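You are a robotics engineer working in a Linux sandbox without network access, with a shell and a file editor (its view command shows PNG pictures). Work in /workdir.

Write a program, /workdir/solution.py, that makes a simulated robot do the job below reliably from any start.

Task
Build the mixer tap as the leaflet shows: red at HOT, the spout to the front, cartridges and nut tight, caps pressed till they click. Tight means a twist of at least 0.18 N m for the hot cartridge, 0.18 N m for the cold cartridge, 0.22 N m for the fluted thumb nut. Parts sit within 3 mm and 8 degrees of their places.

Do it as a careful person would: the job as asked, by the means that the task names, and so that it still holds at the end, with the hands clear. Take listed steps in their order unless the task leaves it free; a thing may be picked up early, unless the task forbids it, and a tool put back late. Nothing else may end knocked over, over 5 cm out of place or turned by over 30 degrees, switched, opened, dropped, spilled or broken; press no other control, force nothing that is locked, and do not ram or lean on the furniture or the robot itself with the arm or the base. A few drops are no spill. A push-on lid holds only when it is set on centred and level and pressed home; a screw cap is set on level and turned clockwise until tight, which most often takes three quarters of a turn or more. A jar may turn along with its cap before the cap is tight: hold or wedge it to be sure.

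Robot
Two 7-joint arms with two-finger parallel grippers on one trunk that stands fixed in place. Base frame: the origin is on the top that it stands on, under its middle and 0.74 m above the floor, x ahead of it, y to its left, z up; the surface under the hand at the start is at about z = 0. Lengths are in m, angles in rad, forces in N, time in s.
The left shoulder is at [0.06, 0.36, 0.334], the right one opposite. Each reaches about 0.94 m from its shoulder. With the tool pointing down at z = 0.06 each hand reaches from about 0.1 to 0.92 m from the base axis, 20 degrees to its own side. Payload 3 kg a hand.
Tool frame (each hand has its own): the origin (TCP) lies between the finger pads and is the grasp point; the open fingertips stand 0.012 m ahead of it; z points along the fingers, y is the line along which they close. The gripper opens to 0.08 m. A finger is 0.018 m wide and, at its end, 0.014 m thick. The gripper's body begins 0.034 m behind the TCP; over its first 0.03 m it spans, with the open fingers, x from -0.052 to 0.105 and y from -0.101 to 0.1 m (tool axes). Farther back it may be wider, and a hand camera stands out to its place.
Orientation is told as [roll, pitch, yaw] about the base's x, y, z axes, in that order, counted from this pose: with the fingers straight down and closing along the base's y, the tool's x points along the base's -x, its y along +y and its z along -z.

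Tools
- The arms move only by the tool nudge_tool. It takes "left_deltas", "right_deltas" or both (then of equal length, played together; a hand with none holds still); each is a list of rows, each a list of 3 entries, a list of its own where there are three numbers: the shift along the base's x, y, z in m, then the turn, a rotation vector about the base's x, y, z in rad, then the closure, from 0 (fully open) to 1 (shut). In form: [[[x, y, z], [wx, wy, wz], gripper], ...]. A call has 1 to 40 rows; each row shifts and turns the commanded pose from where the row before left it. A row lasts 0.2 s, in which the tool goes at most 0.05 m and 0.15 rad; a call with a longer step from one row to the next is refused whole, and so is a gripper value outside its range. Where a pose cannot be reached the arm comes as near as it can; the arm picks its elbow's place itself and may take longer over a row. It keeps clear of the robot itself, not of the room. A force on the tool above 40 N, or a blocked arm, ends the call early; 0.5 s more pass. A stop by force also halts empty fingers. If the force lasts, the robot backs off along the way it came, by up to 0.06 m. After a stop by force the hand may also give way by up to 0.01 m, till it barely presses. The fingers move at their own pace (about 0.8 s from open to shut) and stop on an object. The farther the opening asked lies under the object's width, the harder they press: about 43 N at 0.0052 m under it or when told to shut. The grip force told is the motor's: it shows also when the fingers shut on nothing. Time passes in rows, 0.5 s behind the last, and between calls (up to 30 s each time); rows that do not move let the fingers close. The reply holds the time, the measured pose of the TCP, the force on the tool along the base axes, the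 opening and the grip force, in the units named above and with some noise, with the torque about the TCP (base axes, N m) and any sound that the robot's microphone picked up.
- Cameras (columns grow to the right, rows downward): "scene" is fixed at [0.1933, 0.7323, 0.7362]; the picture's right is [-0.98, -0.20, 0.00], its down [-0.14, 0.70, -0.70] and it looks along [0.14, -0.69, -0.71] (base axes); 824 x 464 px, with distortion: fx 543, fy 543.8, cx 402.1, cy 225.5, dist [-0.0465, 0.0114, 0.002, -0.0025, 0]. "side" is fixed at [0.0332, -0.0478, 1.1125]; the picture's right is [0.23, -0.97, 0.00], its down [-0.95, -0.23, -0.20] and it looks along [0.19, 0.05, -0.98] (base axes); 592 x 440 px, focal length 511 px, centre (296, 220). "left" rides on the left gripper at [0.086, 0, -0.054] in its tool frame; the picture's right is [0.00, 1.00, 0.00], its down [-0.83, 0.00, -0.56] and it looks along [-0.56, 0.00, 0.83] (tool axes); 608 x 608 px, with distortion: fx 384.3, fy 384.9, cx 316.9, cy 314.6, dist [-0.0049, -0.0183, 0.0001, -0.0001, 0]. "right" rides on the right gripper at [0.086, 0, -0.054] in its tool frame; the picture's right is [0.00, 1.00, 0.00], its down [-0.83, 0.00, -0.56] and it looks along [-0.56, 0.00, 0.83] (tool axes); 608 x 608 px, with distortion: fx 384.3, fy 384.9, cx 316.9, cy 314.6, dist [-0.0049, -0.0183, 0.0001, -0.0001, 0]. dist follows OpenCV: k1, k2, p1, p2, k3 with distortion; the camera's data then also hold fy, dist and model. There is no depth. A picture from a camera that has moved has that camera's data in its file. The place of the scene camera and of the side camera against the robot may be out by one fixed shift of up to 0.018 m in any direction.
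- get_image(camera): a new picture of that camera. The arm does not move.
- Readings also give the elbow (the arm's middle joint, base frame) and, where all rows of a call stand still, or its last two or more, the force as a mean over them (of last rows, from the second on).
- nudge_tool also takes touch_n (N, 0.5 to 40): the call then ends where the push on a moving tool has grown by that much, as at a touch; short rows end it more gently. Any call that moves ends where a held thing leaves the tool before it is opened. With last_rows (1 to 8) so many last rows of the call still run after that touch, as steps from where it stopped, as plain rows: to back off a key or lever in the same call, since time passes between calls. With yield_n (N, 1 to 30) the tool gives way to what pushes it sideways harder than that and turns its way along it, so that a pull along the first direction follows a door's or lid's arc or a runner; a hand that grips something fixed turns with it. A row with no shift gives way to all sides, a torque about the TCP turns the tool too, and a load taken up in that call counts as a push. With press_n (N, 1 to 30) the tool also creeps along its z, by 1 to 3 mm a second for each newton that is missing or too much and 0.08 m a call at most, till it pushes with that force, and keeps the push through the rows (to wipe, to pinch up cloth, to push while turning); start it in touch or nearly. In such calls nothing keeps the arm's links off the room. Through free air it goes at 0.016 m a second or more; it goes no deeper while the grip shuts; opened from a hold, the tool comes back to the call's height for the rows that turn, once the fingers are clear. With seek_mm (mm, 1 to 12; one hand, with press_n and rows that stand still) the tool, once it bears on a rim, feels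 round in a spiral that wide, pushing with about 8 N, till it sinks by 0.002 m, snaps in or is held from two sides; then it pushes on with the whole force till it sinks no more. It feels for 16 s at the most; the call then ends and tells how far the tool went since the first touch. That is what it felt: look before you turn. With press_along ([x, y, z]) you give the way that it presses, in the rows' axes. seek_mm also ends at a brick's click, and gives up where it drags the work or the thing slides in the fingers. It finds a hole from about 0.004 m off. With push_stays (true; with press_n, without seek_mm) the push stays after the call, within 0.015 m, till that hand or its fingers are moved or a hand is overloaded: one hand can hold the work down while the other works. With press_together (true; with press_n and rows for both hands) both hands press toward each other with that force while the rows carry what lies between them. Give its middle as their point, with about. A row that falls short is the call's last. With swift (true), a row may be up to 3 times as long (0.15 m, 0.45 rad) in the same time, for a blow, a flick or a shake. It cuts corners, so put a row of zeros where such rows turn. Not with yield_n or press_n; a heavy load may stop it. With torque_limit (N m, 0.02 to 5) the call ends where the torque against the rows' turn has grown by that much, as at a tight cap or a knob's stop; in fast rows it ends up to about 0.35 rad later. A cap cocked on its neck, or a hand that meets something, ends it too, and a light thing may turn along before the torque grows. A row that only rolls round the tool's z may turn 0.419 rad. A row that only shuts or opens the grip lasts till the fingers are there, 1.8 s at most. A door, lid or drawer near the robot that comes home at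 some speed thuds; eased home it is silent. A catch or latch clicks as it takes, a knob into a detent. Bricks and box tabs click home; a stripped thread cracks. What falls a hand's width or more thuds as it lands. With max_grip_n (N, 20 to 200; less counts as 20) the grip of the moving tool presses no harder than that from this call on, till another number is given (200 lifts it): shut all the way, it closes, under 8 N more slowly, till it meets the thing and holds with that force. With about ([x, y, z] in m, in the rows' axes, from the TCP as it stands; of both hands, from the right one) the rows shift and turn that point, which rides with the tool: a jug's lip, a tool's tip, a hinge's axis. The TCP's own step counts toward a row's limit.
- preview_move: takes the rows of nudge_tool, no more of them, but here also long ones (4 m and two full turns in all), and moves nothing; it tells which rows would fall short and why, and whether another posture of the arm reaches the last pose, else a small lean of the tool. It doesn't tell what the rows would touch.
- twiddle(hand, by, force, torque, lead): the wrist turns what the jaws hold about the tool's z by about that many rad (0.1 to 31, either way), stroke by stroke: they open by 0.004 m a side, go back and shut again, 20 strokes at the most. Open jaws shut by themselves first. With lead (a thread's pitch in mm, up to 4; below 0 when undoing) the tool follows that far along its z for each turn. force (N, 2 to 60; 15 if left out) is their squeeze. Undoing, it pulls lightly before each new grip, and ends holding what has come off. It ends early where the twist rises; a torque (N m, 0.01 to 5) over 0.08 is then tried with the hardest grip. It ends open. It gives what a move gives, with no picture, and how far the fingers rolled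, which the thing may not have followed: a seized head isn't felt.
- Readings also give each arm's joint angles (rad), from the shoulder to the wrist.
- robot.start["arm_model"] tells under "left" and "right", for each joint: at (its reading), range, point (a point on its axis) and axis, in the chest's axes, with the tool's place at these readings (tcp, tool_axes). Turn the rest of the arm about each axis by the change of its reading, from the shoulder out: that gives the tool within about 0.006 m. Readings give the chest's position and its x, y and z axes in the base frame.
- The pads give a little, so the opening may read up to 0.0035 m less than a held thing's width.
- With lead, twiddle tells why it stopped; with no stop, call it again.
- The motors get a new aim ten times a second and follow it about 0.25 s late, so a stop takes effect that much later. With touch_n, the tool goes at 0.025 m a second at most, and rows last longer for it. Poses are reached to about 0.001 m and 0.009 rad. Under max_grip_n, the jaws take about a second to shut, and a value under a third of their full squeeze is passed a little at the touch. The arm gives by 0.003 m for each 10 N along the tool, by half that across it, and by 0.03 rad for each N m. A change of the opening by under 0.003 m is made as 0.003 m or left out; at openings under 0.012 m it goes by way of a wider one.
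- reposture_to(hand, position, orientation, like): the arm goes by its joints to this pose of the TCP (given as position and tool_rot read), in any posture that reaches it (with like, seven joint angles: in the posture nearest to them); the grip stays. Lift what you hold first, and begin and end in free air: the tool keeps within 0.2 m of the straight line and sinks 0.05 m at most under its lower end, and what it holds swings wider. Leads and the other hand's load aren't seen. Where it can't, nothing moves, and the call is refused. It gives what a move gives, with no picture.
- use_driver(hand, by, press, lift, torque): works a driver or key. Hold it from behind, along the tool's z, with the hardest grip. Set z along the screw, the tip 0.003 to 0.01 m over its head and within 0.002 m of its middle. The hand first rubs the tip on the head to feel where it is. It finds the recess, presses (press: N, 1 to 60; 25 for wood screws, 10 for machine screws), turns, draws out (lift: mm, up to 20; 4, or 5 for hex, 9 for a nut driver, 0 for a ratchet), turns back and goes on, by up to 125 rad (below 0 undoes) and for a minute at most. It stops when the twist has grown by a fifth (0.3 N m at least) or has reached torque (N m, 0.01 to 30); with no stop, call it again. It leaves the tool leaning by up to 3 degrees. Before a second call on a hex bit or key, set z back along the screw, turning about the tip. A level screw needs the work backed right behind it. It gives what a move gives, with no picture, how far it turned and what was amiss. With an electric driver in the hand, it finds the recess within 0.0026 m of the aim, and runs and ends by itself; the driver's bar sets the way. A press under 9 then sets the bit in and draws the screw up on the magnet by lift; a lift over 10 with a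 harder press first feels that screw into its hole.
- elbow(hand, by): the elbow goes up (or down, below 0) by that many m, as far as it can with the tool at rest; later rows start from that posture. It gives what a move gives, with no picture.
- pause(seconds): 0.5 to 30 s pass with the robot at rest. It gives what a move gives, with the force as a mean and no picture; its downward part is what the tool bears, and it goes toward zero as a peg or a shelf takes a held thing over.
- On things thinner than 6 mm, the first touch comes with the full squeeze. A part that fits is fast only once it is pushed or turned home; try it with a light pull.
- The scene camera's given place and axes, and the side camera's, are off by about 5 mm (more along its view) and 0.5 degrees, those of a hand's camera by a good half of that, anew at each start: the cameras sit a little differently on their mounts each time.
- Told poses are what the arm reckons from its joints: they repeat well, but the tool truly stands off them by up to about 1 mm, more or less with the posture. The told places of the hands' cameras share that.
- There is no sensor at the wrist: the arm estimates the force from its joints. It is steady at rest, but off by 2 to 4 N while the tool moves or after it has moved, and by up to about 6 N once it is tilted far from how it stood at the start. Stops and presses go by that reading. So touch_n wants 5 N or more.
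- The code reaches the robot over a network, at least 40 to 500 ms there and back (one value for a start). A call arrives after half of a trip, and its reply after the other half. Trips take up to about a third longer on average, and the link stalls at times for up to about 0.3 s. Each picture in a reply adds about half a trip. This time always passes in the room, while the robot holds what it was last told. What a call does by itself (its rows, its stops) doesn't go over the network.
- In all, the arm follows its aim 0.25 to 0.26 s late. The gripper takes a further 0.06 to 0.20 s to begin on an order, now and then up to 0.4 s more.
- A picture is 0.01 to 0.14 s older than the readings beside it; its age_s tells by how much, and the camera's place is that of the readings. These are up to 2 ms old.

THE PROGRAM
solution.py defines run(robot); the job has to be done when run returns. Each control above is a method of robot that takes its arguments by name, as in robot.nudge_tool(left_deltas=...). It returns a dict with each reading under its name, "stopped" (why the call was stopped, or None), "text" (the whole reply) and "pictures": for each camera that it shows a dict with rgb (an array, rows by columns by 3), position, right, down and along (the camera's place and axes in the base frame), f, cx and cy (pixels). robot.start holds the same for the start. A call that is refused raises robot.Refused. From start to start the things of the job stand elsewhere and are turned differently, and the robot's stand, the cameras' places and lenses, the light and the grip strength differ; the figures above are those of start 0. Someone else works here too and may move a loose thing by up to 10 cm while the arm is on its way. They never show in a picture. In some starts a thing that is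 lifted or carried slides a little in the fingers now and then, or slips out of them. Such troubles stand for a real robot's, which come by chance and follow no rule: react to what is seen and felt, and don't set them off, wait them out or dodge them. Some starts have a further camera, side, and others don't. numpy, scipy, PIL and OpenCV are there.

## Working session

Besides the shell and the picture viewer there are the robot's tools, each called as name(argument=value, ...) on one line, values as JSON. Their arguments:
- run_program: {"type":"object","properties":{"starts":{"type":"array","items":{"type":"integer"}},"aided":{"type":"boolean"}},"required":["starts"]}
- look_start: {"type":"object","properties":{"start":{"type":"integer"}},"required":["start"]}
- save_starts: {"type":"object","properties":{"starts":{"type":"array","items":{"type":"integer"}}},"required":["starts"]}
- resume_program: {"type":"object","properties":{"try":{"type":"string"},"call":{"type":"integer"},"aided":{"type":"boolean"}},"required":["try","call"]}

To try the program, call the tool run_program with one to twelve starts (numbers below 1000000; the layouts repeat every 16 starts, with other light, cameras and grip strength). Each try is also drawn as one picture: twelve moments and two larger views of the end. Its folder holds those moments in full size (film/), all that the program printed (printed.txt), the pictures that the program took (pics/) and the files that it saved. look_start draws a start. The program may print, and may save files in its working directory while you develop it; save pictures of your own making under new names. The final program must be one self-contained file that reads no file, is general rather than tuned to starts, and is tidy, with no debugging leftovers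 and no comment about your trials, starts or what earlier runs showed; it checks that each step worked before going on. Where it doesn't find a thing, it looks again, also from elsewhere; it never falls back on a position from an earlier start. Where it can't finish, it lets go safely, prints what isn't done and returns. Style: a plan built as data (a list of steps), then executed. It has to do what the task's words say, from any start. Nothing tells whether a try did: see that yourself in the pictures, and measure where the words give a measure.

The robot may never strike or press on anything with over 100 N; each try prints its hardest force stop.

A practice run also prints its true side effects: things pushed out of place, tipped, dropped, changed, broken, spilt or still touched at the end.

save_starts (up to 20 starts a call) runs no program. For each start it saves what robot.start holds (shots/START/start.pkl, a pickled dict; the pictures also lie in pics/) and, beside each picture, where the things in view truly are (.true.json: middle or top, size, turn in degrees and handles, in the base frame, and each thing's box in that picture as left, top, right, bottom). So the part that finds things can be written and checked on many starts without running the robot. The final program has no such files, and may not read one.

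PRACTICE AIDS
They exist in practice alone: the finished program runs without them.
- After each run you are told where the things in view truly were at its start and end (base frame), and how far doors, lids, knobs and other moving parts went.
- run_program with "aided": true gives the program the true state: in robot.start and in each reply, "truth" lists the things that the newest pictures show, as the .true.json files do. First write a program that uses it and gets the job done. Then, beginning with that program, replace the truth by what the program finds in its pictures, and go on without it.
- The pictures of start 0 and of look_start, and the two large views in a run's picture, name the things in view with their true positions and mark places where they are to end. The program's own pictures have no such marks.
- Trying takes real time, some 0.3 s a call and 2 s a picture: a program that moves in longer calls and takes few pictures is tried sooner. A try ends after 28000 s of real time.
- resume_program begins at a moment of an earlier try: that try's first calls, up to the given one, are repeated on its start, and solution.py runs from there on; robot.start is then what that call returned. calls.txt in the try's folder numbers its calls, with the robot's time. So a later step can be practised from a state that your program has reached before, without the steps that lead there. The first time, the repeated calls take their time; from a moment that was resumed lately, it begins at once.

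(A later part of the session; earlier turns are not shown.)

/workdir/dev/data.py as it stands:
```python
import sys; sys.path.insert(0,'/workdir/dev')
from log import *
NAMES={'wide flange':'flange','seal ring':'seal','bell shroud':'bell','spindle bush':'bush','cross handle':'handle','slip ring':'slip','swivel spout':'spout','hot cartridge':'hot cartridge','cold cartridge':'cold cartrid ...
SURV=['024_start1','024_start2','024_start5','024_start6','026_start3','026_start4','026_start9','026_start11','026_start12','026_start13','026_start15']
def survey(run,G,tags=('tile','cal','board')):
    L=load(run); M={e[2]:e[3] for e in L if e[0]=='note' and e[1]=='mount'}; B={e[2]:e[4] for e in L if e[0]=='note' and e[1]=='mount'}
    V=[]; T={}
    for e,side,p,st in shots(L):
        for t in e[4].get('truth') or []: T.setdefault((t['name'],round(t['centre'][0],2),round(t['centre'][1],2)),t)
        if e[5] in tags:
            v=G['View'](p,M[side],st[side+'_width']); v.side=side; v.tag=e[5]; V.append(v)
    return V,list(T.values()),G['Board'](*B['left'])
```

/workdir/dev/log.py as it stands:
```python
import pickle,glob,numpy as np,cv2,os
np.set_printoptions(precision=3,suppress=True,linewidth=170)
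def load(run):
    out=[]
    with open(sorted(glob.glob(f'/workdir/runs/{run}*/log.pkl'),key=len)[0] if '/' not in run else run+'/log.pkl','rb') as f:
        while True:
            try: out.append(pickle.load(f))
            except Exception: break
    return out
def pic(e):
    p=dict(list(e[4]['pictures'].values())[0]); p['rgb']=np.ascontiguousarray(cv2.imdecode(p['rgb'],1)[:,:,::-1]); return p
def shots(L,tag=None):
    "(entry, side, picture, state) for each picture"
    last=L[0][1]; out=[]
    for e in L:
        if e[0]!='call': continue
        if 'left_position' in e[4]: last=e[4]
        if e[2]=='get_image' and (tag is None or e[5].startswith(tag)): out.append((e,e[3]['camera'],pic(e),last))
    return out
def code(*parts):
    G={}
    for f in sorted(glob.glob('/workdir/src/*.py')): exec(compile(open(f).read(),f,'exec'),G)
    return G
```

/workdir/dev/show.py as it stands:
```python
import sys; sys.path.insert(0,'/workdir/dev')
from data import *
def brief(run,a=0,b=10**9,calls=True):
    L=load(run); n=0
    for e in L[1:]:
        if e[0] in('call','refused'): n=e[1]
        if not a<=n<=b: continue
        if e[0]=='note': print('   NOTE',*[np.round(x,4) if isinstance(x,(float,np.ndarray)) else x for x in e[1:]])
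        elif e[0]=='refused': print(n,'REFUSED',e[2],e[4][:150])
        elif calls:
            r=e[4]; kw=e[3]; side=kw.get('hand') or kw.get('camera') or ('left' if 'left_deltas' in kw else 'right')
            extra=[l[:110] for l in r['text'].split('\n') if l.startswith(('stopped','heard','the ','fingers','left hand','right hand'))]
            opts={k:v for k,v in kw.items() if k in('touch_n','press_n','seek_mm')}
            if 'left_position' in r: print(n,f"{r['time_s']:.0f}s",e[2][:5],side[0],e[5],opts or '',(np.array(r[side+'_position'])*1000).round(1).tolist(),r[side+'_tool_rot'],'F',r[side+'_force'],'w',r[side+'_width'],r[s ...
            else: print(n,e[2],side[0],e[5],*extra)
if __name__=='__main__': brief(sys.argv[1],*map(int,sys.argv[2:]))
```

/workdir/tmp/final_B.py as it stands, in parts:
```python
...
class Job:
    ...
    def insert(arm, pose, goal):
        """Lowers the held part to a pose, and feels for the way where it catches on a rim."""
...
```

```bash
cd /workdir && export OMP_NUM_THREADS=1; f() { python dev/show.py $1 $2 $3 | sed -e 's/the force on the tool//; s/; the commanded.*//; s/(the readings.*//; s/ (\(left\|right\) hand)//' | cut -c1-200; echo; }; f 047_start52 463 479; f 039_start1 370 377; f 041_start14 163 167; f 041_start22 110 113; python - <<'E'
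import sys; sys.path.insert(0,'dev')
from log import *
for e in load('047_start52')[1:]:
    if e[0]=='call' and e[1] in(476,): print(e[3]); print([l for l in e[4]['text'].split('\n') if 'stopped' in l])
E
```

```text
463 1084s nudge l insert handle  [368.5, 48.0, 145.2] [-0.003, 0.646, -0.789] F [-0.5, -2.3, -2.4] w 0.0382 0.1
464 get_image l done handle
465 1085s nudge l done handle  [369.0, 48.0, 160.6] [-0.004, 0.648, -0.789] F [-1.2, -2.6, -2.7] w 0.0382 0.0
466 1086s nudge l done handle  [368.6, 47.9, 160.4] [-0.003, 0.647, -0.787] F [-1.2, -2.7, -2.7] w 0.0382 0.1
   NOTE step press the part on the hot seat home
467 1088s nudge l done handle  [368.6, 47.9, 160.4] [-0.003, 0.647, -0.787] F [-1.3, -2.7, -2.6] w 0.013 0.0
468 1092s repos l done handle  [368.4, 48.2, 160.0] [0.005, 0.0, -3.136] F [-0.1, -1.2, -1.8] w 0.013 0.1
469 preview_move l done handle
470 1094s nudge l press handle  [369.0, 48.0, 123.3] [0.003, 0.0, -3.134] F [0.9, 0.1, -0.4] w 0.013 0.1
471 1097s nudge l press handle {'touch_n': 6} [368.7, 47.9, 106.8] [0.003, 0.0, -3.134] F [-0.3, -0.8, 1.3] w 0.013 0.0 stopped in row 11:  changed by as much as was asked
   NOTE press handle 0.0808 [] 6
472 1098s nudge l press handle  [368.6, 48.1, 108.5] [0.003, 0.0, -3.134] F [0.1, -0.4, -0.8] w 0.013 0.0
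473 1101s nudge l press handle {'touch_n': 14} [368.9, 47.9, 105.5] [0.003, 0.0, -3.134] F [0.3, -0.1, -0.7] w 0.013 0.0 stopped in row 13:  changed by as much as was asked
   NOTE press handle 0.0795 [] 14
474 1102s nudge l press handle  [368.6, 48.2, 108.1] [0.003, 0.0, -3.134] F [0.8, 0.4, -1.6] w 0.013 0.1
475 1107s nudge l press handle {'touch_n': 27} [368.9, 47.8, 103.5] [0.002, 0.0, -3.142] F [-0.4, 0.3, -1.1] w 0.013 0.0 stopped in row 23:  changed by as much as was asked
   NOTE press handle 0.0775 [] 27
476 1108s nudge l press handle  [368.6, 48.2, 103.1] [0.0, 0.0, -3.142] F [-0.8, -1.1, 0.2] w 0.013 0.1 stopped in row 1:  passed its limit at 40 N 
477 1109s nudge l press handle  [368.8, 48.0, 103.3] [0.0, 0.0, -3.142] F [-0.3, 0.3, 0.4] w 0.013 0.0 stopped in row 1:  passed its limit at 40 N 
478 1110s nudge l press handle  [368.6, 48.8, 159.5] [0.0, 0.0, -3.142] F [1.7, -1.7, -1.8] w 0.013 0.1
   NOTE step set the handle on the cold seat
   NOTE plan handle left {'at': array([ 0.426, -0.236,  0.014]), 'yaw': np.float64(-0.7046321743972888), 'lean': 0} 0.05 0.0066 False
479 1112s nudge l press handle  [368.7, 48.9, 159.8] [0.0, 0.0, -3.142] F [1.3, -1.7, -1.7] w 0.05 0.1

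370 preview_move l done handle
371 818s nudge l press handle  [319.1, 147.9, 122.7] [0.0, 0.0, -2.353] F [-0.3, 0.7, 1.1] w 0.0134 0.1
372 821s nudge l press handle {'touch_n': 6} [320.7, 146.9, 108.0] [0.005, 0.0, -2.353] F [3.8, -2.6, 5.2] w 0.0134 0.1 stopped in row 12:  passed its limit at 42 N 
   NOTE press handle 0.082 [] 6
373 823s nudge l press handle  [319.6, 147.3, 103.4] [0.0, 0.0, -2.353] F [0.9, -0.5, 2.0] w 0.0134 0.1 stopped in row 1:  passed its limit at 43 N 
374 824s nudge l press handle {'touch_n': 14} [319.1, 147.6, 103.5] [0.0, 0.0, -2.353] F [1.9, 0.6, 1.6] w 0.0134 0.2 stopped in row 3:  passed its limit at 40 N 
   NOTE press handle 0.0775 [] 14
375 825s nudge l press handle  [319.3, 147.4, 105.7] [0.0, 0.0, -2.353] F [-0.3, -0.4, 1.0] w 0.0134 0.0
376 826s nudge l press handle  [319.0, 147.8, 158.9] [0.001, 0.0, -2.353] F [0.1, -0.9, 2.2] w 0.0134 0.2
377 827s nudge l press handle  [319.6, 147.3, 160.3] [0.0, 0.0, -2.353] F [-0.5, -1.2, 0.1] w 0.0134 0.0
   NOTE step set the handle on the cold seat
   NOTE plan handle left {'at': array([ 0.294, -0.14 ,  0.014]), 'yaw': np.float64(-3.4837351864411694), 'lean': 0} 0.05 0.0038 False

163 305s nudge r carry hot cartridge  [369.0, -51.7, 82.4] [0.002, 0.001, 1.051] F [0.8, -0.3, 0.1] w 0.0246 24.0
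164 307s nudge r insert hot cartridge {'touch_n': 6} [370.0, -52.3, 73.4] [0.0, -0.002, 1.051] F [0.2, -1.1, -0.2] w 0.0246 23.8 stopped in row 7:  passed its limit at 40 N 
165 309s nudge r insert hot cartridge {'touch_n': 9} [370.2, -52.1, 72.4] [0.0, -0.002, 1.049] F [1.0, -3.5, 3.0] w 0.0243 23.5
   NOTE in hot cartridge 0.0466 0.045
166 310s nudge r insert hot cartridge  [370.1, -52.2, 72.3] [0.0, -0.001, 1.05] F [-1.1, 0.3, 0.6] w 0.0372 0.1
167 311s nudge r insert hot cartridge  [369.4, -50.7, 111.0] [0.0, -0.001, 1.05] F [-1.1, -2.1, -0.1] w 0.0372 0.0

110 213s nudge r carry seal  [369.4, -151.6, 68.1] [0.002, 0.0, 2.007] F [-1.0, 0.3, -1.7] w 0.0285 18.1
111 215s nudge r insert seal {'touch_n': 6} [369.1, -151.6, 58.4] [0.002, 0.0, 2.007] F [-1.5, 0.9, -1.7] w 0.0285 17.8 stopped in row 6:  passed its limit at 40 N 
   NOTE in seal 0.0468 0.046
112 216s nudge r insert seal  [369.1, -151.6, 58.3] [0.002, 0.0, 2.007] F [-1.4, 0.9, -1.6] w 0.0382 0.0
113 217s nudge r insert seal  [368.7, -151.9, 97.4] [0.002, 0.0, 2.007] F [0.4, 0.4, -1.2] w 0.0382 0.1

{'left_deltas': [[[0.0, 0.0, 0.0020000000000000018], [0.0, 0.0, 0.0], 0.8375]]}
['stopped in row 1 (left hand): the force on the tool passed its limit at 40 N (the readings are from after the stop); the commanded pose is now the measured one']
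```

```bash
cd /workdir && python - <<'E'
L=[l.split() for l in open('runs/054_start103/calls.txt')]
t=0; out=''
for n,s,_,c,*r in L:
    d=float(s)-t; t=float(s)
    k={'nudge_tool':'','reposture_to':'R','get_image':'I','preview_move':'P','twiddle':'TW'}[c]
    if int(n)>55: out+=(f'\n{n}: ' if k=='R' else '')+f'{k}{d:.1f} '
print(out)
E
printf 'def run(robot):\n    pass\n' > tmp/noop.py; cp tmp/noop.py solution.py
```

```text
6.9 4.1 1.1 1.3 0.9 1.1 
62: R5.8 1.8 
64: R2.6 P0.2 4.3 I0.2 1.2 2.3 1.8 2.3 1.3 
73: R2.2 P0.2 1.7 4.1 1.1 1.3 0.9 1.1 
81: R5.3 1.1 
83: R4.5 P0.2 4.2 I0.2 1.2 2.3 1.9 P0.7 5.9 2.2 1.1 1.1 0.9 1.1 1.2 
98: R1.5 P0.2 1.6 2.3 1.8 1.3 1.3 0.9 1.1 1.5 
108: R3.0 P0.2 1.5 2.3 1.9 1.1 1.3 I0.2 1.0 1.1 
118: R6.3 1.0 
120: R3.4 P0.2 3.4 I0.2 1.2 2.3 1.9 P0.9 3.5 1.9 1.1 1.3 0.9 1.1 1.2 
135: R3.3 P0.2 1.4 2.3 1.8 1.3 1.3 0.9 1.0 1.0 
145: R3.0 P0.3 1.6 2.3 1.7 1.1 1.3 I0.2 1.0 1.1 
155: R4.1 1.1 
157: R3.6 P0.2 3.8 I0.2 1.0 3.2 1.8 P0.9 4.7 2.1 1.2 1.1 0.9 0.9 1.6 
172: R3.7 P0.3 2.0 2.3 TW31.9 1.2 0.9 1.2 
180: R5.1 P0.1 1.5 2.3 TW39.3 1.3 0.9 1.6 
188: R1.3 P0.2 2.2 2.8 1.1 0.9 0.9 
195: R5.1 1.1 
197: R5.3 P0.2 3.6 I0.2 1.1 3.0 1.8 P0.9 5.1 2.0 1.3 1.7 1.3 1.0 0.8 1.7 
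213: R6.5 P0.2 1.3 2.3 TW31.3 1.5 0.9 1.7 
221: R4.8 P0.1 1.5 2.3 TW31.4 1.3 0.9 1.7 
229: R4.7 P0.2 1.5 2.3 TW12.5 1.4 0.9 1.5 
237: R1.8 P0.2 2.1 2.8 1.3 0.9 0.9 2.4 
245: R3.9 P0.2 3.3 I0.2 1.2 2.3 1.9 P0.8 3.4 6.1 3.8 1.1 1.2 1.0 0.8 2.3 
261: R3.7 P0.2 3.3 I0.2 1.2 2.3 1.3 P0.8 3.3 8.2 1.1 1.2 1.0 0.8 4.1 
276: R2.9 P0.3 4.3 I0.2 1.2 2.3 1.3 P0.8 7.5 3.5 1.1 1.2 1.0 0.9 7.3 
291: R4.0 P0.2 4.2 I0.2 1.2 2.3 1.3 P0.9 8.7 1.3 2.1 3.3 1.1 1.3 0.9 1.0 1.3 
308: R2.3 P0.1 4.4 I0.2 1.3 2.3 1.5 P0.5 5.1 2.7 1.4 1.1 1.3 0.9 0.9 1.6 
324: R6.2 P0.2 1.1 2.6 0.9 2.7 0.9 4.5 0.8 1.3 0.9 1.5 
336: R3.2 P0.1 4.4 I0.2 1.3 2.3 1.8 P0.4 5.1 2.8 1.4 1.6 1.4 0.9 0.9 1.6 
352: R3.0 P0.2 1.1 3.2 0.9 3.3 0.8 1.3 0.9 3.1 
362: R4.4 P0.3 4.3 I0.2 1.3 2.3 1.7 P0.9 5.5 2.0 1.7 2.0 1.3 0.9 0.9 1.4 
378: R2.5 P0.2 1.1 3.0 0.9 3.0 0.9 4.8 0.9 1.3 0.9 
389: R4.9 2.1 
391: R2.6 P0.2 4.4 I0.2 1.2 2.3 1.8 2.1 1.3 
400: R2.2 P0.2 1.3 2.0 1.6 1.1 1.3 1.0 1.0 1.5 
410: R3.2 P0.3 1.1 3.0 0.9 3.0 0.9 4.5 0.9 1.3 0.9 3.9 
422: R2.3 P0.2 3.4 I0.2 1.2 2.3 1.8 P0.9 5.6 6.0 1.1 1.5 0.9 0.9 1.3 
437: R2.7 P0.2 3.5 I0.2 1.3 2.3 1.8 P0.5 4.1 6.4 1.2 1.3 0.9 0.9 4.1 
452: R3.1 P0.2 3.4 I0.2 1.2 2.3 1.1 P0.9 6.9 3.3 1.3 1.1 1.3 0.8 1.0 
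467: R1.8 I0.2 
469: R4.9 1.4 
471: R3.9 P0.2 4.2 I0.2 1.4 2.3 1.3 P0.8 5.2 2.1 1.1 1.1 0.9 0.9 1.9 
486: R5.5 P0.2 1.1 2.3 TW32.3 1.6 0.9 1.5 
494: R5.0 P0.1 1.1 2.3 TW32.3 1.4 0.8 1.6 
502: R5.0 P0.2 1.1 2.3 TW32.1 1.3 0.9 1.6 
510: R4.9 P0.1 1.2 2.3 TW32.0 1.3 0.9 1.7 
518: R4.9 P0.2 1.1 2.3 TW53.1 1.3 0.9 1.7 
526: R4.7 P0.2 1.9 2.6 1.3 0.9 0.9 
533: R2.9 I0.3 
535: R3.1 
```

resume_program(try="054_start103", call=307)

```text
start 103: the program ran to its end; ended at 716 s after 0 calls; force stops 0; side effects: none; picture: runs/055_start103/film.png
truly, at the start (base frame, m): wide flange middle [0.604, 0.269, 0.005], turned -113.0 degrees; seal ring middle [0.332, 0.317, 0.027], turned -101.0 degrees; bell shroud middle [0.474, 0.06, 0.022], turned 34.0 degrees; spindle bush middle [0.281, 0.388, 0.006], turned 38.0 degrees; cross handle middle [0.472, 0.183, 0.007], turned 170.0 degrees; slip ring middle [0.31, 0.211, 0.027], turned -101.0 degrees; wide flange middle [0.152, -0.026, 0.005], turned 122.0 degrees; seal ring middle [0.334, -0.294, 0.027], turned -83.0 degrees; bell shroud middle [0.459, -0.181, 0.022], turned 135.0 degrees; spindle bush middle [0.213, -0.186, 0.006], turned 87.0 degrees; cross handle middle [0.44, -0.296, 0.007], turned -113.0 degrees; slip ring middle [0.347, -0.401, 0.027], turned -83.0 degrees; swivel spout middle [0.281, -0.001, 0.023], turned -4.0 degrees; hot cartridge middle [0.321, 0.264, 0.034], turned -101.0 degrees; index cap middle [0.41, 0.291, 0.006], turned -101.0 degrees; cold cartridge middle [0.341, -0.348, 0.034], turned -83.0 degrees
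truly, at the end (base frame, m): wide flange middle [0.371, -0.108, 0.029], turned -156.0 degrees; seal ring middle [0.37, 0.048, 0.049], turned -179.0 degrees; bell shroud middle [0.37, 0.048, 0.056], turned 14.0 degrees; spindle bush middle [0.37, -0.108, 0.083], turned -21.0 degrees; cross handle middle [0.472, 0.183, 0.007], turned 170.0 degrees; slip ring middle [0.31, 0.211, 0.027], turned -101.0 degrees; wide flange middle [0.369, 0.048, 0.029], turned 62.0 degrees; seal ring middle [0.37, -0.108, 0.049], turned -80.0 degrees; bell shroud middle [0.369, -0.108, 0.056], turned 115.0 degrees; spindle bush middle [0.37, 0.048, 0.083], turned 89.0 degrees; cross handle middle [0.44, -0.296, 0.007], turned -113.0 degrees; slip ring middle [0.347, -0.401, 0.027], turned -83.0 degrees; swivel spout middle [0.281, -0.001, 0.023], turned -4.0 degrees; hot cartridge middle [0.37, 0.048, 0.069], turned -116.0 degrees; index cap middle [0.41, 0.291, 0.006], turned -101.0 degrees; cold cartridge middle [0.37, -0.108, 0.069], turned -72.0 degrees
```

resume_program(try="054_start103", call=351)

```text
start 103: the program ran to its end; ended at 796 s after 0 calls; force stops 1, the hardest at 66 N; side effects: none; picture: runs/056_start103/film.png
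truly, at the start (base frame, m): wide flange middle [0.604, 0.269, 0.005], turned -113.0 degrees; seal ring middle [0.332, 0.317, 0.027], turned -101.0 degrees; bell shroud middle [0.474, 0.06, 0.022], turned 34.0 degrees; spindle bush middle [0.281, 0.388, 0.006], turned 38.0 degrees; cross handle middle [0.472, 0.183, 0.007], turned 170.0 degrees; slip ring middle [0.31, 0.211, 0.027], turned -101.0 degrees; wide flange middle [0.152, -0.026, 0.005], turned 122.0 degrees; seal ring middle [0.334, -0.294, 0.027], turned -83.0 degrees; bell shroud middle [0.459, -0.181, 0.022], turned 135.0 degrees; spindle bush middle [0.213, -0.186, 0.006], turned 87.0 degrees; cross handle middle [0.44, -0.296, 0.007], turned -113.0 degrees; slip ring middle [0.347, -0.401, 0.027], turned -83.0 degrees; swivel spout middle [0.281, -0.001, 0.023], turned -4.0 degrees; hot cartridge middle [0.321, 0.264, 0.034], turned -101.0 degrees; index cap middle [0.41, 0.291, 0.006], turned -101.0 degrees; cold cartridge middle [0.341, -0.348, 0.034], turned -83.0 degrees
truly, at the end (base frame, m): wide flange middle [0.371, -0.108, 0.029], turned -156.0 degrees; bell shroud middle [0.369, 0.048, 0.056], turned 14.0 degrees; spindle bush middle [0.37, -0.108, 0.083], turned -20.0 degrees; cross handle middle [0.37, 0.048, 0.084], turned 179.0 degrees; slip ring middle [0.31, 0.211, 0.027], turned -101.0 degrees; wide flange middle [0.369, 0.048, 0.029], turned 62.0 degrees; bell shroud middle [0.369, -0.108, 0.056], turned 115.0 degrees; spindle bush middle [0.37, 0.048, 0.084], turned 88.0 degrees; cross handle middle [0.369, -0.109, 0.084], turned -90.0 degrees; slip ring middle [0.347, -0.401, 0.027], turned -83.0 degrees; swivel spout middle [0.281, -0.001, 0.023], turned -4.0 degrees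; hot cartridge middle [0.37, 0.048, 0.069], turned -116.0 degrees; index cap middle [0.41, 0.291, 0.006], turned -101.0 degrees; cold cartridge middle [0.37, -0.108, 0.069], turned -72.0 degrees; index cap middle [0.535, -0.369, 0.006], turned -113.0 degrees; fluted thumb nut middle [0.265, -0.225, 0.01], turned -82.0 degrees
```

```bash
cd /workdir && printf 'def run(robot):\n    print(robot.start["text"][:1500])\n' > solution.py; export OMP_NUM_THREADS=1; python - <<'E'
import sys,re; sys.path.insert(0,'dev')
from log import *
for r in sorted(glob.glob('runs/053*')+glob.glob('runs/047*')):
    out=''
    for e in load(r)[1:]:
        if e[0]=='call' and e[5]=='insert handle' and e[2]=='nudge_tool':
            s='left' if 'left_deltas' in e[3] else 'right'; R=e[4]
            if 'touch_n' in e[3] or 'press_n' in e[3]: out+=f" t{e[3].get('touch_n','S')}:{R[s+'_position'][2]*1e3:.1f}"
            lean=R[s+'_tool_rot'][1]
        if e[0]=='note' and e[1]=='in' and e[2]=='handle': out+=f' in{e[3]*1e3:.1f} L{lean:.1f}'
        if e[0]=='note' and e[1]=='press' and e[2]=='handle': out+=f' p{e[5]}:{e[3]*1e3:.1f}'
        if e[0]=='call' and 'handle' in e[5] and 'passed its limit' in e[4]['text']: out+=' STOP'
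        if e[0]=='note' and e[1]=='step' and 'set the' in e[2] and out: print(r[5:],out); out=''
E
```

```text
047_start44  t6:100.0 t14:98.5 in84.4 L0.0 p6:84.8 p14:83.2 p27:77.3
047_start44  t6:100.9 t14:99.2 in85.4 L0.0 p6:85.8 p14:85.4 p27:77.3
047_start46  t6:100.9 t14:99.4 in85.6 L-0.0 p6:85.8 p14:78.1 STOP
047_start46  t6:101.4 t14:98.7 in84.6 L-0.0 p6:85.5 p14:82.0 p27:76.9
047_start47  t6:98.9 t14:95.1 in81.2 L-0.0 STOP p6:77.7 p14:78.4
047_start47  t6:16.0 in2.7 L0.5 t6:100.5 t14:98.9 in85.1 L-0.0 p6:85.5 p14:77.6
047_start48  t6:108.1 t14:105.0 in84.3 L0.7 p6:84.7 p14:80.3 p27:77.4
047_start48  t6:13.6 in-0.0 L0.0 t6:98.2 t14:94.6 in80.8 L0.0 p6:78.1 p14:77.7
047_start49  t6:101.3 t14:99.7 in85.7 L0.0 p6:86.1 p14:86.1 p27:77.0
047_start49  t6:99.7 t14:99.6 in85.6 L0.0 p6:86.1 p14:86.2 p27:77.2
047_start50  t6:101.2 t14:99.6 in85.6 L0.0 p6:86.2 p14:86.0 p27:77.1
047_start50  t6:101.0 t14:99.8 in85.6 L-0.0 p6:85.8 p14:85.9 p27:77.1
047_start52  t6:107.6 t14:105.9 in86.1 L0.6 p6:80.8 p14:79.5 p27:77.5 STOP STOP
047_start52  t6:98.5 t14:94.7 in80.4 L0.0 STOP p6:77.5 p14:77.4
047_start53  t6:100.2 t14:99.2 in85.5 L0.0 p6:85.9 p14:85.4 p27:76.7
047_start53  t6:101.3 t14:99.4 in85.4 L0.0 p6:86.1 p14:86.1 p27:77.2
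053_start54  t6:98.7 t14:94.9 in81.1 L0.0 p6:77.3 p14:77.7
053_start54  t6:106.3 t14:106.0 in84.8 L0.5 p6:84.9 p14:84.7 p27:77.5
053_start55  t6:100.2 t14:99.0 in85.7 L0.0 p6:86.2 p14:86.2 p27:77.5
053_start55  t6:102.1 t14:101.0 in86.8 L0.0 p6:86.6 p14:86.1 p27:77.3
053_start56  t6:101.5 t14:100.1 in86.1 L-0.0 p6:86.2 p14:85.1 p27:77.4
053_start56  t6:108.5 t14:106.4 in85.5 L0.5 p6:85.9 p14:85.7 p27:77.5
053_start57  t6:100.0 t14:98.6 in85.0 L-0.0 p6:85.4 p14:80.0 STOP p27:77.7
053_start57  t6:105.1 t14:105.0 in85.1 L0.9 p6:85.5 p14:85.4 p27:77.4
053_start58  t6:98.9 t14:98.8 in85.1 L0.0 p6:86.0 p14:85.9 p27:77.9
053_start58  t6:98.4 t14:94.4 in80.4 L-0.0 p6:78.0 p14:77.9
053_start59  t6:107.2 t14:105.7 in85.8 L0.6 p6:86.0 p14:86.3 p27:77.2
053_start59  t6:100.9 t14:99.1 in85.5 L0.0 p6:86.5 p14:86.6 p27:78.0
053_start60  t6:102.9 t14:99.0 in85.3 L0.0 p6:86.3 p14:86.2 p27:77.7
053_start60  t6:98.9 t14:98.8 in84.9 L-0.0 p6:85.0 p14:84.6 p27:77.2
053_start62  t6:103.0 t14:102.8 tS:97.3 in83.6 L0.0 p6:84.1 p14:79.1 p27:77.3
053_start62  t6:101.8 t14:99.5 in85.6 L-0.0 p6:86.3 p14:86.2 p27:78.4
053_start63  t6:100.4 t14:98.8 in85.4 L0.0 p6:86.8 p14:86.7 p27:77.8
053_start63  t6:101.0 t14:99.2 in85.6 L-0.0 p6:86.5 p14:83.7 p27:77.6
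```

resume_program(try="054_start103", call=347)

```text
start 103: the program ran to its end; ended at 792 s after 0 calls; force stops 1, the hardest at 66 N; side effects: none; picture: runs/057_start103/film.png
truly, at the start (base frame, m): wide flange middle [0.604, 0.269, 0.005], turned -113.0 degrees; seal ring middle [0.332, 0.317, 0.027], turned -101.0 degrees; bell shroud middle [0.474, 0.06, 0.022], turned 34.0 degrees; spindle bush middle [0.281, 0.388, 0.006], turned 38.0 degrees; cross handle middle [0.472, 0.183, 0.007], turned 170.0 degrees; slip ring middle [0.31, 0.211, 0.027], turned -101.0 degrees; wide flange middle [0.152, -0.026, 0.005], turned 122.0 degrees; seal ring middle [0.334, -0.294, 0.027], turned -83.0 degrees; bell shroud middle [0.459, -0.181, 0.022], turned 135.0 degrees; spindle bush middle [0.213, -0.186, 0.006], turned 87.0 degrees; cross handle middle [0.44, -0.296, 0.007], turned -113.0 degrees; slip ring middle [0.347, -0.401, 0.027], turned -83.0 degrees; swivel spout middle [0.281, -0.001, 0.023], turned -4.0 degrees; hot cartridge middle [0.321, 0.264, 0.034], turned -101.0 degrees; index cap middle [0.41, 0.291, 0.006], turned -101.0 degrees; cold cartridge middle [0.341, -0.348, 0.034], turned -83.0 degrees
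truly, at the end (base frame, m): wide flange middle [0.371, -0.108, 0.029], turned -156.0 degrees; bell shroud middle [0.369, 0.048, 0.056], turned 14.0 degrees; spindle bush middle [0.37, -0.108, 0.083], turned -20.0 degrees; cross handle middle [0.37, 0.048, 0.084], turned 179.0 degrees; slip ring middle [0.31, 0.211, 0.027], turned -101.0 degrees; wide flange middle [0.369, 0.048, 0.029], turned 62.0 degrees; bell shroud middle [0.369, -0.108, 0.056], turned 115.0 degrees; spindle bush middle [0.37, 0.048, 0.084], turned 88.0 degrees; cross handle middle [0.369, -0.109, 0.084], turned -90.0 degrees; slip ring middle [0.347, -0.401, 0.027], turned -83.0 degrees; swivel spout middle [0.281, -0.001, 0.023], turned -4.0 degrees; hot cartridge middle [0.37, 0.048, 0.069], turned -116.0 degrees; index cap middle [0.41, 0.291, 0.006], turned -101.0 degrees; cold cartridge middle [0.37, -0.108, 0.069], turned -72.0 degrees; index cap middle [0.535, -0.369, 0.006], turned -113.0 degrees; fluted thumb nut middle [0.265, -0.225, 0.01], turned -82.0 degrees
time_s: 791.5
left_position: [0.3695, -0.108, 0.0946]
left_tool_rot: [0.0, -0.004, -2.358]
left_force: [-0.5, -0.6, -0.3]
left_mean force: [-0.49, -0.45, -0.37]
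left_ft_torque: [0.11, -0.16, 0.11]
left_width: 0.0379
left_grip_force: 0.1
left_joint angles: [1.014, 0.422, -0.026, 2.18, 0.026, 0.539, -1.393]
left_elbow: [0.1698, 0.1869, 0.5891]
right_position: [0.3948, -0.5413, 0.6534]
right_tool_rot: [0.003, -0.002, -0.496]
right_force: [-0.5, -1.1, -0.2]
right_mean force: [-0.47, -1.15, -0.2]
right_ft_torque: [0.06, -0.12, 0.29]
right_width: 0.0
right_grip_force: 31.7
right_joint angles: [-0.504, -0.391, 0.003, 1.63, 0.005, 1.901, -0.003]
right_elbow: [0.0222, -0.3379, 0.6581]
left joints allow a turn about the tool's z of: [2.967, -4.014]
chest position: [-0.0001, -0.0, 0.334]
chest axes: [[1.0, 0.0, 0.0], [0.0, 1.0, 0.0], [0.0, 0.0, 1.0]]
stops so far: 1, the hardest at 66 N
```

resume_program(try="054_start103", call=331)

```text
start 103: the program ran to its end; ended at 762 s after 0 calls; force stops 1, the hardest at 66 N; side effects: mx handle0 is still touched; picture: runs/058_start103/film.png
truly, at the start (base frame, m): wide flange middle [0.604, 0.269, 0.005], turned -113.0 degrees; seal ring middle [0.332, 0.317, 0.027], turned -101.0 degrees; bell shroud middle [0.474, 0.06, 0.022], turned 34.0 degrees; spindle bush middle [0.281, 0.388, 0.006], turned 38.0 degrees; cross handle middle [0.472, 0.183, 0.007], turned 170.0 degrees; slip ring middle [0.31, 0.211, 0.027], turned -101.0 degrees; wide flange middle [0.152, -0.026, 0.005], turned 122.0 degrees; seal ring middle [0.334, -0.294, 0.027], turned -83.0 degrees; bell shroud middle [0.459, -0.181, 0.022], turned 135.0 degrees; spindle bush middle [0.213, -0.186, 0.006], turned 87.0 degrees; cross handle middle [0.44, -0.296, 0.007], turned -113.0 degrees; slip ring middle [0.347, -0.401, 0.027], turned -83.0 degrees; swivel spout middle [0.281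, -0.001, 0.023], turned -4.0 degrees; hot cartridge middle [0.321, 0.264, 0.034], turned -101.0 degrees; index cap middle [0.41, 0.291, 0.006], turned -101.0 degrees; cold cartridge middle [0.341, -0.348, 0.034], turned -83.0 degrees
truly, at the end (base frame, m): wide flange middle [0.371, -0.108, 0.029], turned -156.0 degrees; bell shroud middle [0.369, 0.048, 0.055], turned 14.0 degrees; spindle bush middle [0.37, -0.108, 0.083], turned -21.0 degrees; cross handle middle [0.37, 0.048, 0.084], turned 180.0 degrees; slip ring middle [0.31, 0.211, 0.027], turned -101.0 degrees; wide flange middle [0.369, 0.048, 0.029], turned 62.0 degrees; bell shroud middle [0.369, -0.108, 0.056], turned 115.0 degrees; spindle bush middle [0.37, 0.048, 0.083], turned 88.0 degrees; cross handle middle [0.44, -0.296, 0.007], turned -113.0 degrees; slip ring middle [0.347, -0.401, 0.027], turned -83.0 degrees; swivel spout middle [0.281, -0.001, 0.023], turned -4.0 degrees; hot cartridge middle [0.37, 0.048, 0.069], turned -116.0 degrees; index cap middle [0.41, 0.291, 0.006], turned -101.0 degrees; cold cartridge middle [0.37, -0.108, 0.069], turned -72.0 degrees; index cap middle [0.535, -0.369, 0.006], turned -113.0 degrees; fluted thumb nut middle [0.265, -0.225, 0.01], turned -82.0 degrees
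time_s: 762.4
left_position: [0.3685, 0.0482, 0.1032]
left_tool_rot: [-0.003, 0.0, -3.138]
left_force: [-1.2, -1.7, 0.9]
left_ft_torque: [0.27, 0.07, -0.08]
left_width: 0.013
left_grip_force: 0.0
left_joint angles: [0.436, 0.159, 0.33, 2.601, -0.138, 0.396, -2.246]
left_elbow: [0.164, 0.2819, 0.6339]
right_position: [0.3946, -0.5415, 0.6534]
right_tool_rot: [0.004, -0.002, -0.495]
right_force: [-0.6, -1.1, 0.2]
right_ft_torque: [-0.01, -0.18, 0.19]
right_width: 0.0
right_grip_force: 31.6
right_joint angles: [-0.504, -0.391, 0.003, 1.63, 0.005, 1.901, -0.003]
right_elbow: [0.022, -0.338, 0.658]
left joints allow a turn about the tool's z of: [2.094, -4.538]
chest position: [-0.0001, -0.0, 0.334]
chest axes: [[1.0, 0.0, 0.0], [0.0, 1.0, 0.0], [0.0, 0.0, 1.0]]
stops so far: 1, the hardest at 66 N
stopped in row 19 (left hand): the force on the tool passed its limit at 66 N (the readings are from after the stop); the commanded pose is now the measured one
```

```bash
cd /workdir && cp tmp/final_B.py solution.py && md5sum solution.py && wc -l solution.py && ls src dev && cat src/80_plan.py
```

```text
a23b041e17e54b2e15e5e7b98d68d9c4  solution.py
2529 solution.py
dev:
ba.py
base.py
cases.py
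crop.py
crop2.py
data.py
drop_job.py
e1.py
e2.py
e3.py
e4.py
e5.py
e6.py
e7.py
e8.py
ed.py
edges.py
evalfall.py
fake.py
falls.py
final.py
handfit.py
held.py
hough.py
inject.py
kin.py
lay.py
log.py
man.py
man2.py
mk.sh
mont.py
notes.py
offseal.py
planfall.py
plantest.py
probe_job.py
re1.py
replay.py
resift.py
resume.py
same.py
show.py
show.sh
sifts.py
slips.py
spy.py
st0.py
survey_job.py
trouble.py
truth.py
vis.py
visfall.py
why.py

src:
00_head.py
10_geom.py
20_view.py
30_parts.py
35_edges.py
37_fallen.py
40_room.py
45_sift.py
50_arm.py
60_grasp.py
70_job.py
75_steps.py
80_plan.py
# ---------------------------------------------------------------- the plan

SIDES = ('hot', 'cold')
PLAN = [
    Survey(),
    *(Fit('flange', seat, entry=50.4, caught=29, home=24) for seat in SIDES),
    *(step for seat in SIDES for step in (
        Fit('seal', seat, entry=50.4, caught=48.8, home=46),
        Centre(seat, tips=42))),
    *(step for seat in SIDES for step in (
        Fit(f'{seat} cartridge', seat, entry=51, caught=48.5, home=45),
        Tighten(seat, grip=27, home=41, pitch=1.5, torque=0.32))),
    *(Fit('bell', seat, entry=97.7, caught=39, home=34) for seat in SIDES),
    *(Fit('bush', seat, entry=97.7, caught=84, home=77) for seat in SIDES),
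    *(step for seat in SIDES for step in (
        Fit('handle', seat, entry=97.7, caught=94, home=85, push=14),
        Press(seat, opening=13, home=77.4, slack=1))),
    *(step for seat, colour in zip(SIDES, ('red', 'blue')) for step in (
        Fit(f'{colour} cap', seat, entry=97.7, caught=95, home=93, push=10),
        Press(seat, opening=0, home=91.7, slack=0.6, click=True))),
    Fit('slip ring', 'middle', entry=93.6, caught=72, home=40),
    Fit('spout', 'middle', entry=93.6, caught=52, home=45, yaw=np.pi + np.radians(4)),
    Fit('slip ring', 'middle', entry=93.6, caught=81.5, home=77),
    Swivel(offset=4, slack=2.5),  # tightening the nut drags the spout back by about as much
    Fit('nut', 'middle', entry=93.6, caught=91.7, home=88.9),
    Tighten('middle', grip=15.5, home=82, pitch=1.25, torque=0.38),
    Swivel(offset=0, slack=6, clamped=True)]
TRIES = 8


def run(robot):
    robot = Spy(robot)
    job = Job(robot)
    number, troubles = 0, Counter()
    while number < len(PLAN) and max(troubles.values(), default=0) < TRIES:
        step = PLAN[number]
        note(job, 'step', str(step))
        try:
            job.recover()
            step.do(job)
            job.refused.clear()
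            number += 1
        except Trouble as trouble:
            print(f'While trying to {step}: {trouble}.')
            note(job, 'trouble', str(step), str(trouble))
            troubles[number] += trouble.weight
            number -= isinstance(trouble, Undone)
    job.finish()
    print(f'Not done: {"; ".join(map(str, PLAN[number:]))}.' if number < len(PLAN) else 'The tap is built.')
    robot.close()
```

```bash
cd /workdir && cat src/75_steps.py
```

```text
# ---------------------------------------------------------------- the steps

@dataclass(frozen=True)
class Survey:
    def __str__(self):
        return 'find the board and the parts'

    def do(self, job):
        job.room.settle_round(job.find_board())
        views = job.survey()
        job.search()
        job.first_views = [] if job.missing() else views


@dataclass(frozen=True)
class Fit:
    """Takes a part and sets it on a seat. Heights are those of its foot, in mm."""
    part: str
    seat: str
    entry: float
    caught: float
    home: float
    push: float = 0
    yaw: float = 0

    def __str__(self):
        return f'set the {self.part} on the {self.seat} seat'

    def do(self, job):
        kind = KINDS[self.part]
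        count = kind.limbs or 18
        yaws = job.room.board.yaw + self.yaw + np.arange(count) * 2 * np.pi / count
        heights = self.entry * MM, self.caught * MM, self.home * MM
        goal = Goal(lambda arm: arm.board.seat(self.seat), *heights, yaws, self.push)
        part = job.fallen_home(kind, self.seat, goal) or job.deliver(job.fetch(kind, goal), goal)
        job.room.fitted[self.seat, self.home] = part
        tag(job, 'done ' + kind.name); job.arms[0].look()
        job.arms[0].leave()


@dataclass(frozen=True)
class Centre:
    """Pinches a seal together with its seat from two sides, so that it cannot stay caught on the seat's rim."""
    seat: str
    tips: float     # the height of the fingertips

    def __str__(self):
        return f'centre the seal on the {self.seat} seat'

    def do(self, job):
        seal = job.topmost()
        for yaw in job.room.board.yaw + np.radians([45, 135]):
            job.arms[0].leave()
            job.pinch(lambda arm: point(arm.board.seat(self.seat), self.tips * MM + FINGERTIPS), yaw, 46 * MM,
                      job.stack(self.seat), seal.kind.grip)
        tag(job, 'centred')
        sits = seal_sits(job.arms[0].look(), seal)
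        job.arms[0].leave()
        if not sits:
            job.unseat('the seal does not sit as it should')


@dataclass(frozen=True)
class Tighten:
    """Screws the topmost part of a seat down until it is tight."""
    seat: str
    grip: float     # the height of the grasp point over the part's foot
    home: float
    pitch: float
    torque: float

    def __str__(self):
        return f'tighten the part on the {self.seat} seat'

    @staticmethod
    def awkwardness(way):
        """The cost of a folded elbow, and of a wrist that has too little room for half a turn."""
        kinematics = way.arm.chain
        clockwise = -np.sign(kinematics.forward(way.joints)[3][6, 2])
        off_centre = way.joints[6] + clockwise * np.pi / 2 - (kinematics.low[6] + kinematics.high[6]) / 2
        return 5 * max(0, way.joints[3] - 2.6) + abs(off_centre)

    def screw(self, job, part, by):
        """Turns the part on by an angle, or off by one below 0. True where the twist rose to the torque."""
        count = part.kind.flats or 12
        way = job.stand_over(lambda arm: point(arm.board.seat(self.seat), part.foot[2] + self.grip * MM),
                             part.yaw + np.arange(count) * 2 * np.pi / count, (2 * part.kind.radius + 12) * MM,
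                             job.stack(self.seat), self.awkwardness)
        arm = way.arm
        tag(job, 'tighten')
        job.refused.append(way)
        arm.glide(way.pose.moved(0.03 * UP), 0.02)
        if not job.reach(arm, way.pose):
            raise Trouble(f'the hand does not come down round the {part.kind.name}')
        reply = arm.move('twiddle', hand=arm.side, by=by, force=20, torque=self.torque * (1 if by > 0 else 2),
                         lead=float(np.copysign(self.pitch, by)))
        arm.take_measured_pose()
        arm.opening = float(arm.read('width'))
        rolled = np.copysign(float(re.search(r'fingers rolled: (\S+)', reply['text'])[1]), by)
        part.foot[2] = max(self.home * MM, part.foot[2] - rolled / (2 * np.pi) * self.pitch * MM)
        note(job, 'twiddle', part.kind.name, rolled, part.foot[2], reply['stopped'])
        if arm.opening < way.opening - 5 * MM:
            arm.set_opening(way.opening)
        if 'passed its limit' in reply['text']:
            raise Trouble(f'the hand was stopped while turning the {part.kind.name}')
        job.refused.pop()
        arm.leave()
        return 'rose to the torque' in reply['text']

    def do(self, job):
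        part, jams = job.topmost(), 0
        top = (self.home + part.kind.height) * MM
        for _ in range(20):
            if jams < 2 and self.screw(job, part, 3 * np.pi):
                height = job.touch_top(self.seat, top + 0.014, top - 3 * MM, 0.0)
                job.arms[0].leave()
                note(job, 'gauge', part.kind.name, height and height - top)
                part.foot[2] = (height or top) - part.kind.height * MM
                if height and height < top + 1.8 * MM:
                    return
                jams += 1
        self.screw(job, part, -9.5 * np.pi)
        job.unseat(f'the {part.kind.name} does not come tight')


@dataclass(frozen=True)
class Press:
    """Presses the topmost part of a seat home with the fingertips."""
    seat: str
    opening: float
    home: float
    slack: float    # how far over its home it may end
    click: bool = False

    def __str__(self):
        return f'press the part on the {self.seat} seat home'

    def do(self, job):
        part = job.topmost()
        reach = (part.kind.height + 12) * MM
        way = job.stand_over(lambda arm: point(arm.board.seat(self.seat), self.home * MM + reach),
                             job.room.board.yaw + np.arange(8) * np.pi / 4, self.opening * MM, job.stack(self.seat))
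        arm = way.arm
        tag(job, 'press ' + part.kind.name)
        arm.glide(way.pose.moved(0.02 * UP), 0.02)
        job.link.sounds.clear()
        for force in (6, 14, 27, 36):
            arm.feel(way.pose.moved(-0.014 * UP), force, 2 * MM if force < 10 else 0.7 * MM)
            over = arm.read('position')[2] - way.pose.at[2]
            clicked = self.click and any('snap' in sound or 'click' in sound for sound in job.link.sounds)
            note(job, 'press', part.kind.name, self.home * MM + over, list(job.link.sounds), force)
            home = clicked or (abs(over) < self.slack * MM and force > (30 if self.click else 10))
            arm.glide(way.pose.moved((over + 2 * MM) * UP), 0.01)
            if home:
                break
        arm.leave()
        if not home:
            job.unseat(f'the {part.kind.name} does not go home')
        part.foot[2] = self.home * MM


@dataclass(frozen=True)
class Swivel:
    """Turns the spout on its post until it points to the front, or by some degrees to the left of it."""
    offset: float
    slack: float
    clamped: bool = False  # under the tight nut, which a turn may loosen

    def __str__(self):
        return 'turn the spout to the front'

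    def do(self, job):
        spout = next(part for part in job.stack('middle') if part.kind.name == 'spout')
        wanted = job.room.board.yaw + np.pi + np.radians(self.offset)
        tube = point(0.084 * heading(wanted), spout.foot[2] + 0.042)
        for _ in range(4):
            arm = job.arms[0]
            tag(job, 'spout')
            views = arm.look_at(spout.foot + tube * [0.7, 0.7, 0.4], 0.2, 0, (0.6, 0.45, 0.75, 0.3))
            if not views:
                job.use(arm.other)
                continue
            seen = replace(spout, foot=point(arm.board.seat('middle'), spout.foot[2]), yaw=wanted)
            spout.yaw = refine(views[0], seen, yaw=0.5).yaw
            note(job, 'swivel', np.degrees(spout.yaw - wanted), self.offset)
            if abs(spout.yaw - wanted) < np.radians(self.slack):
                return
            job.pinch(lambda arm: point(arm.board.seat('middle'), 0) + tube, wanted, FULL_OPENING, [spout])
            job.arms[0].leave()
            if self.clamped:
                raise Undone('the spout had to be turned under the nut')
        raise Trouble('the spout does not turn to the front')
```

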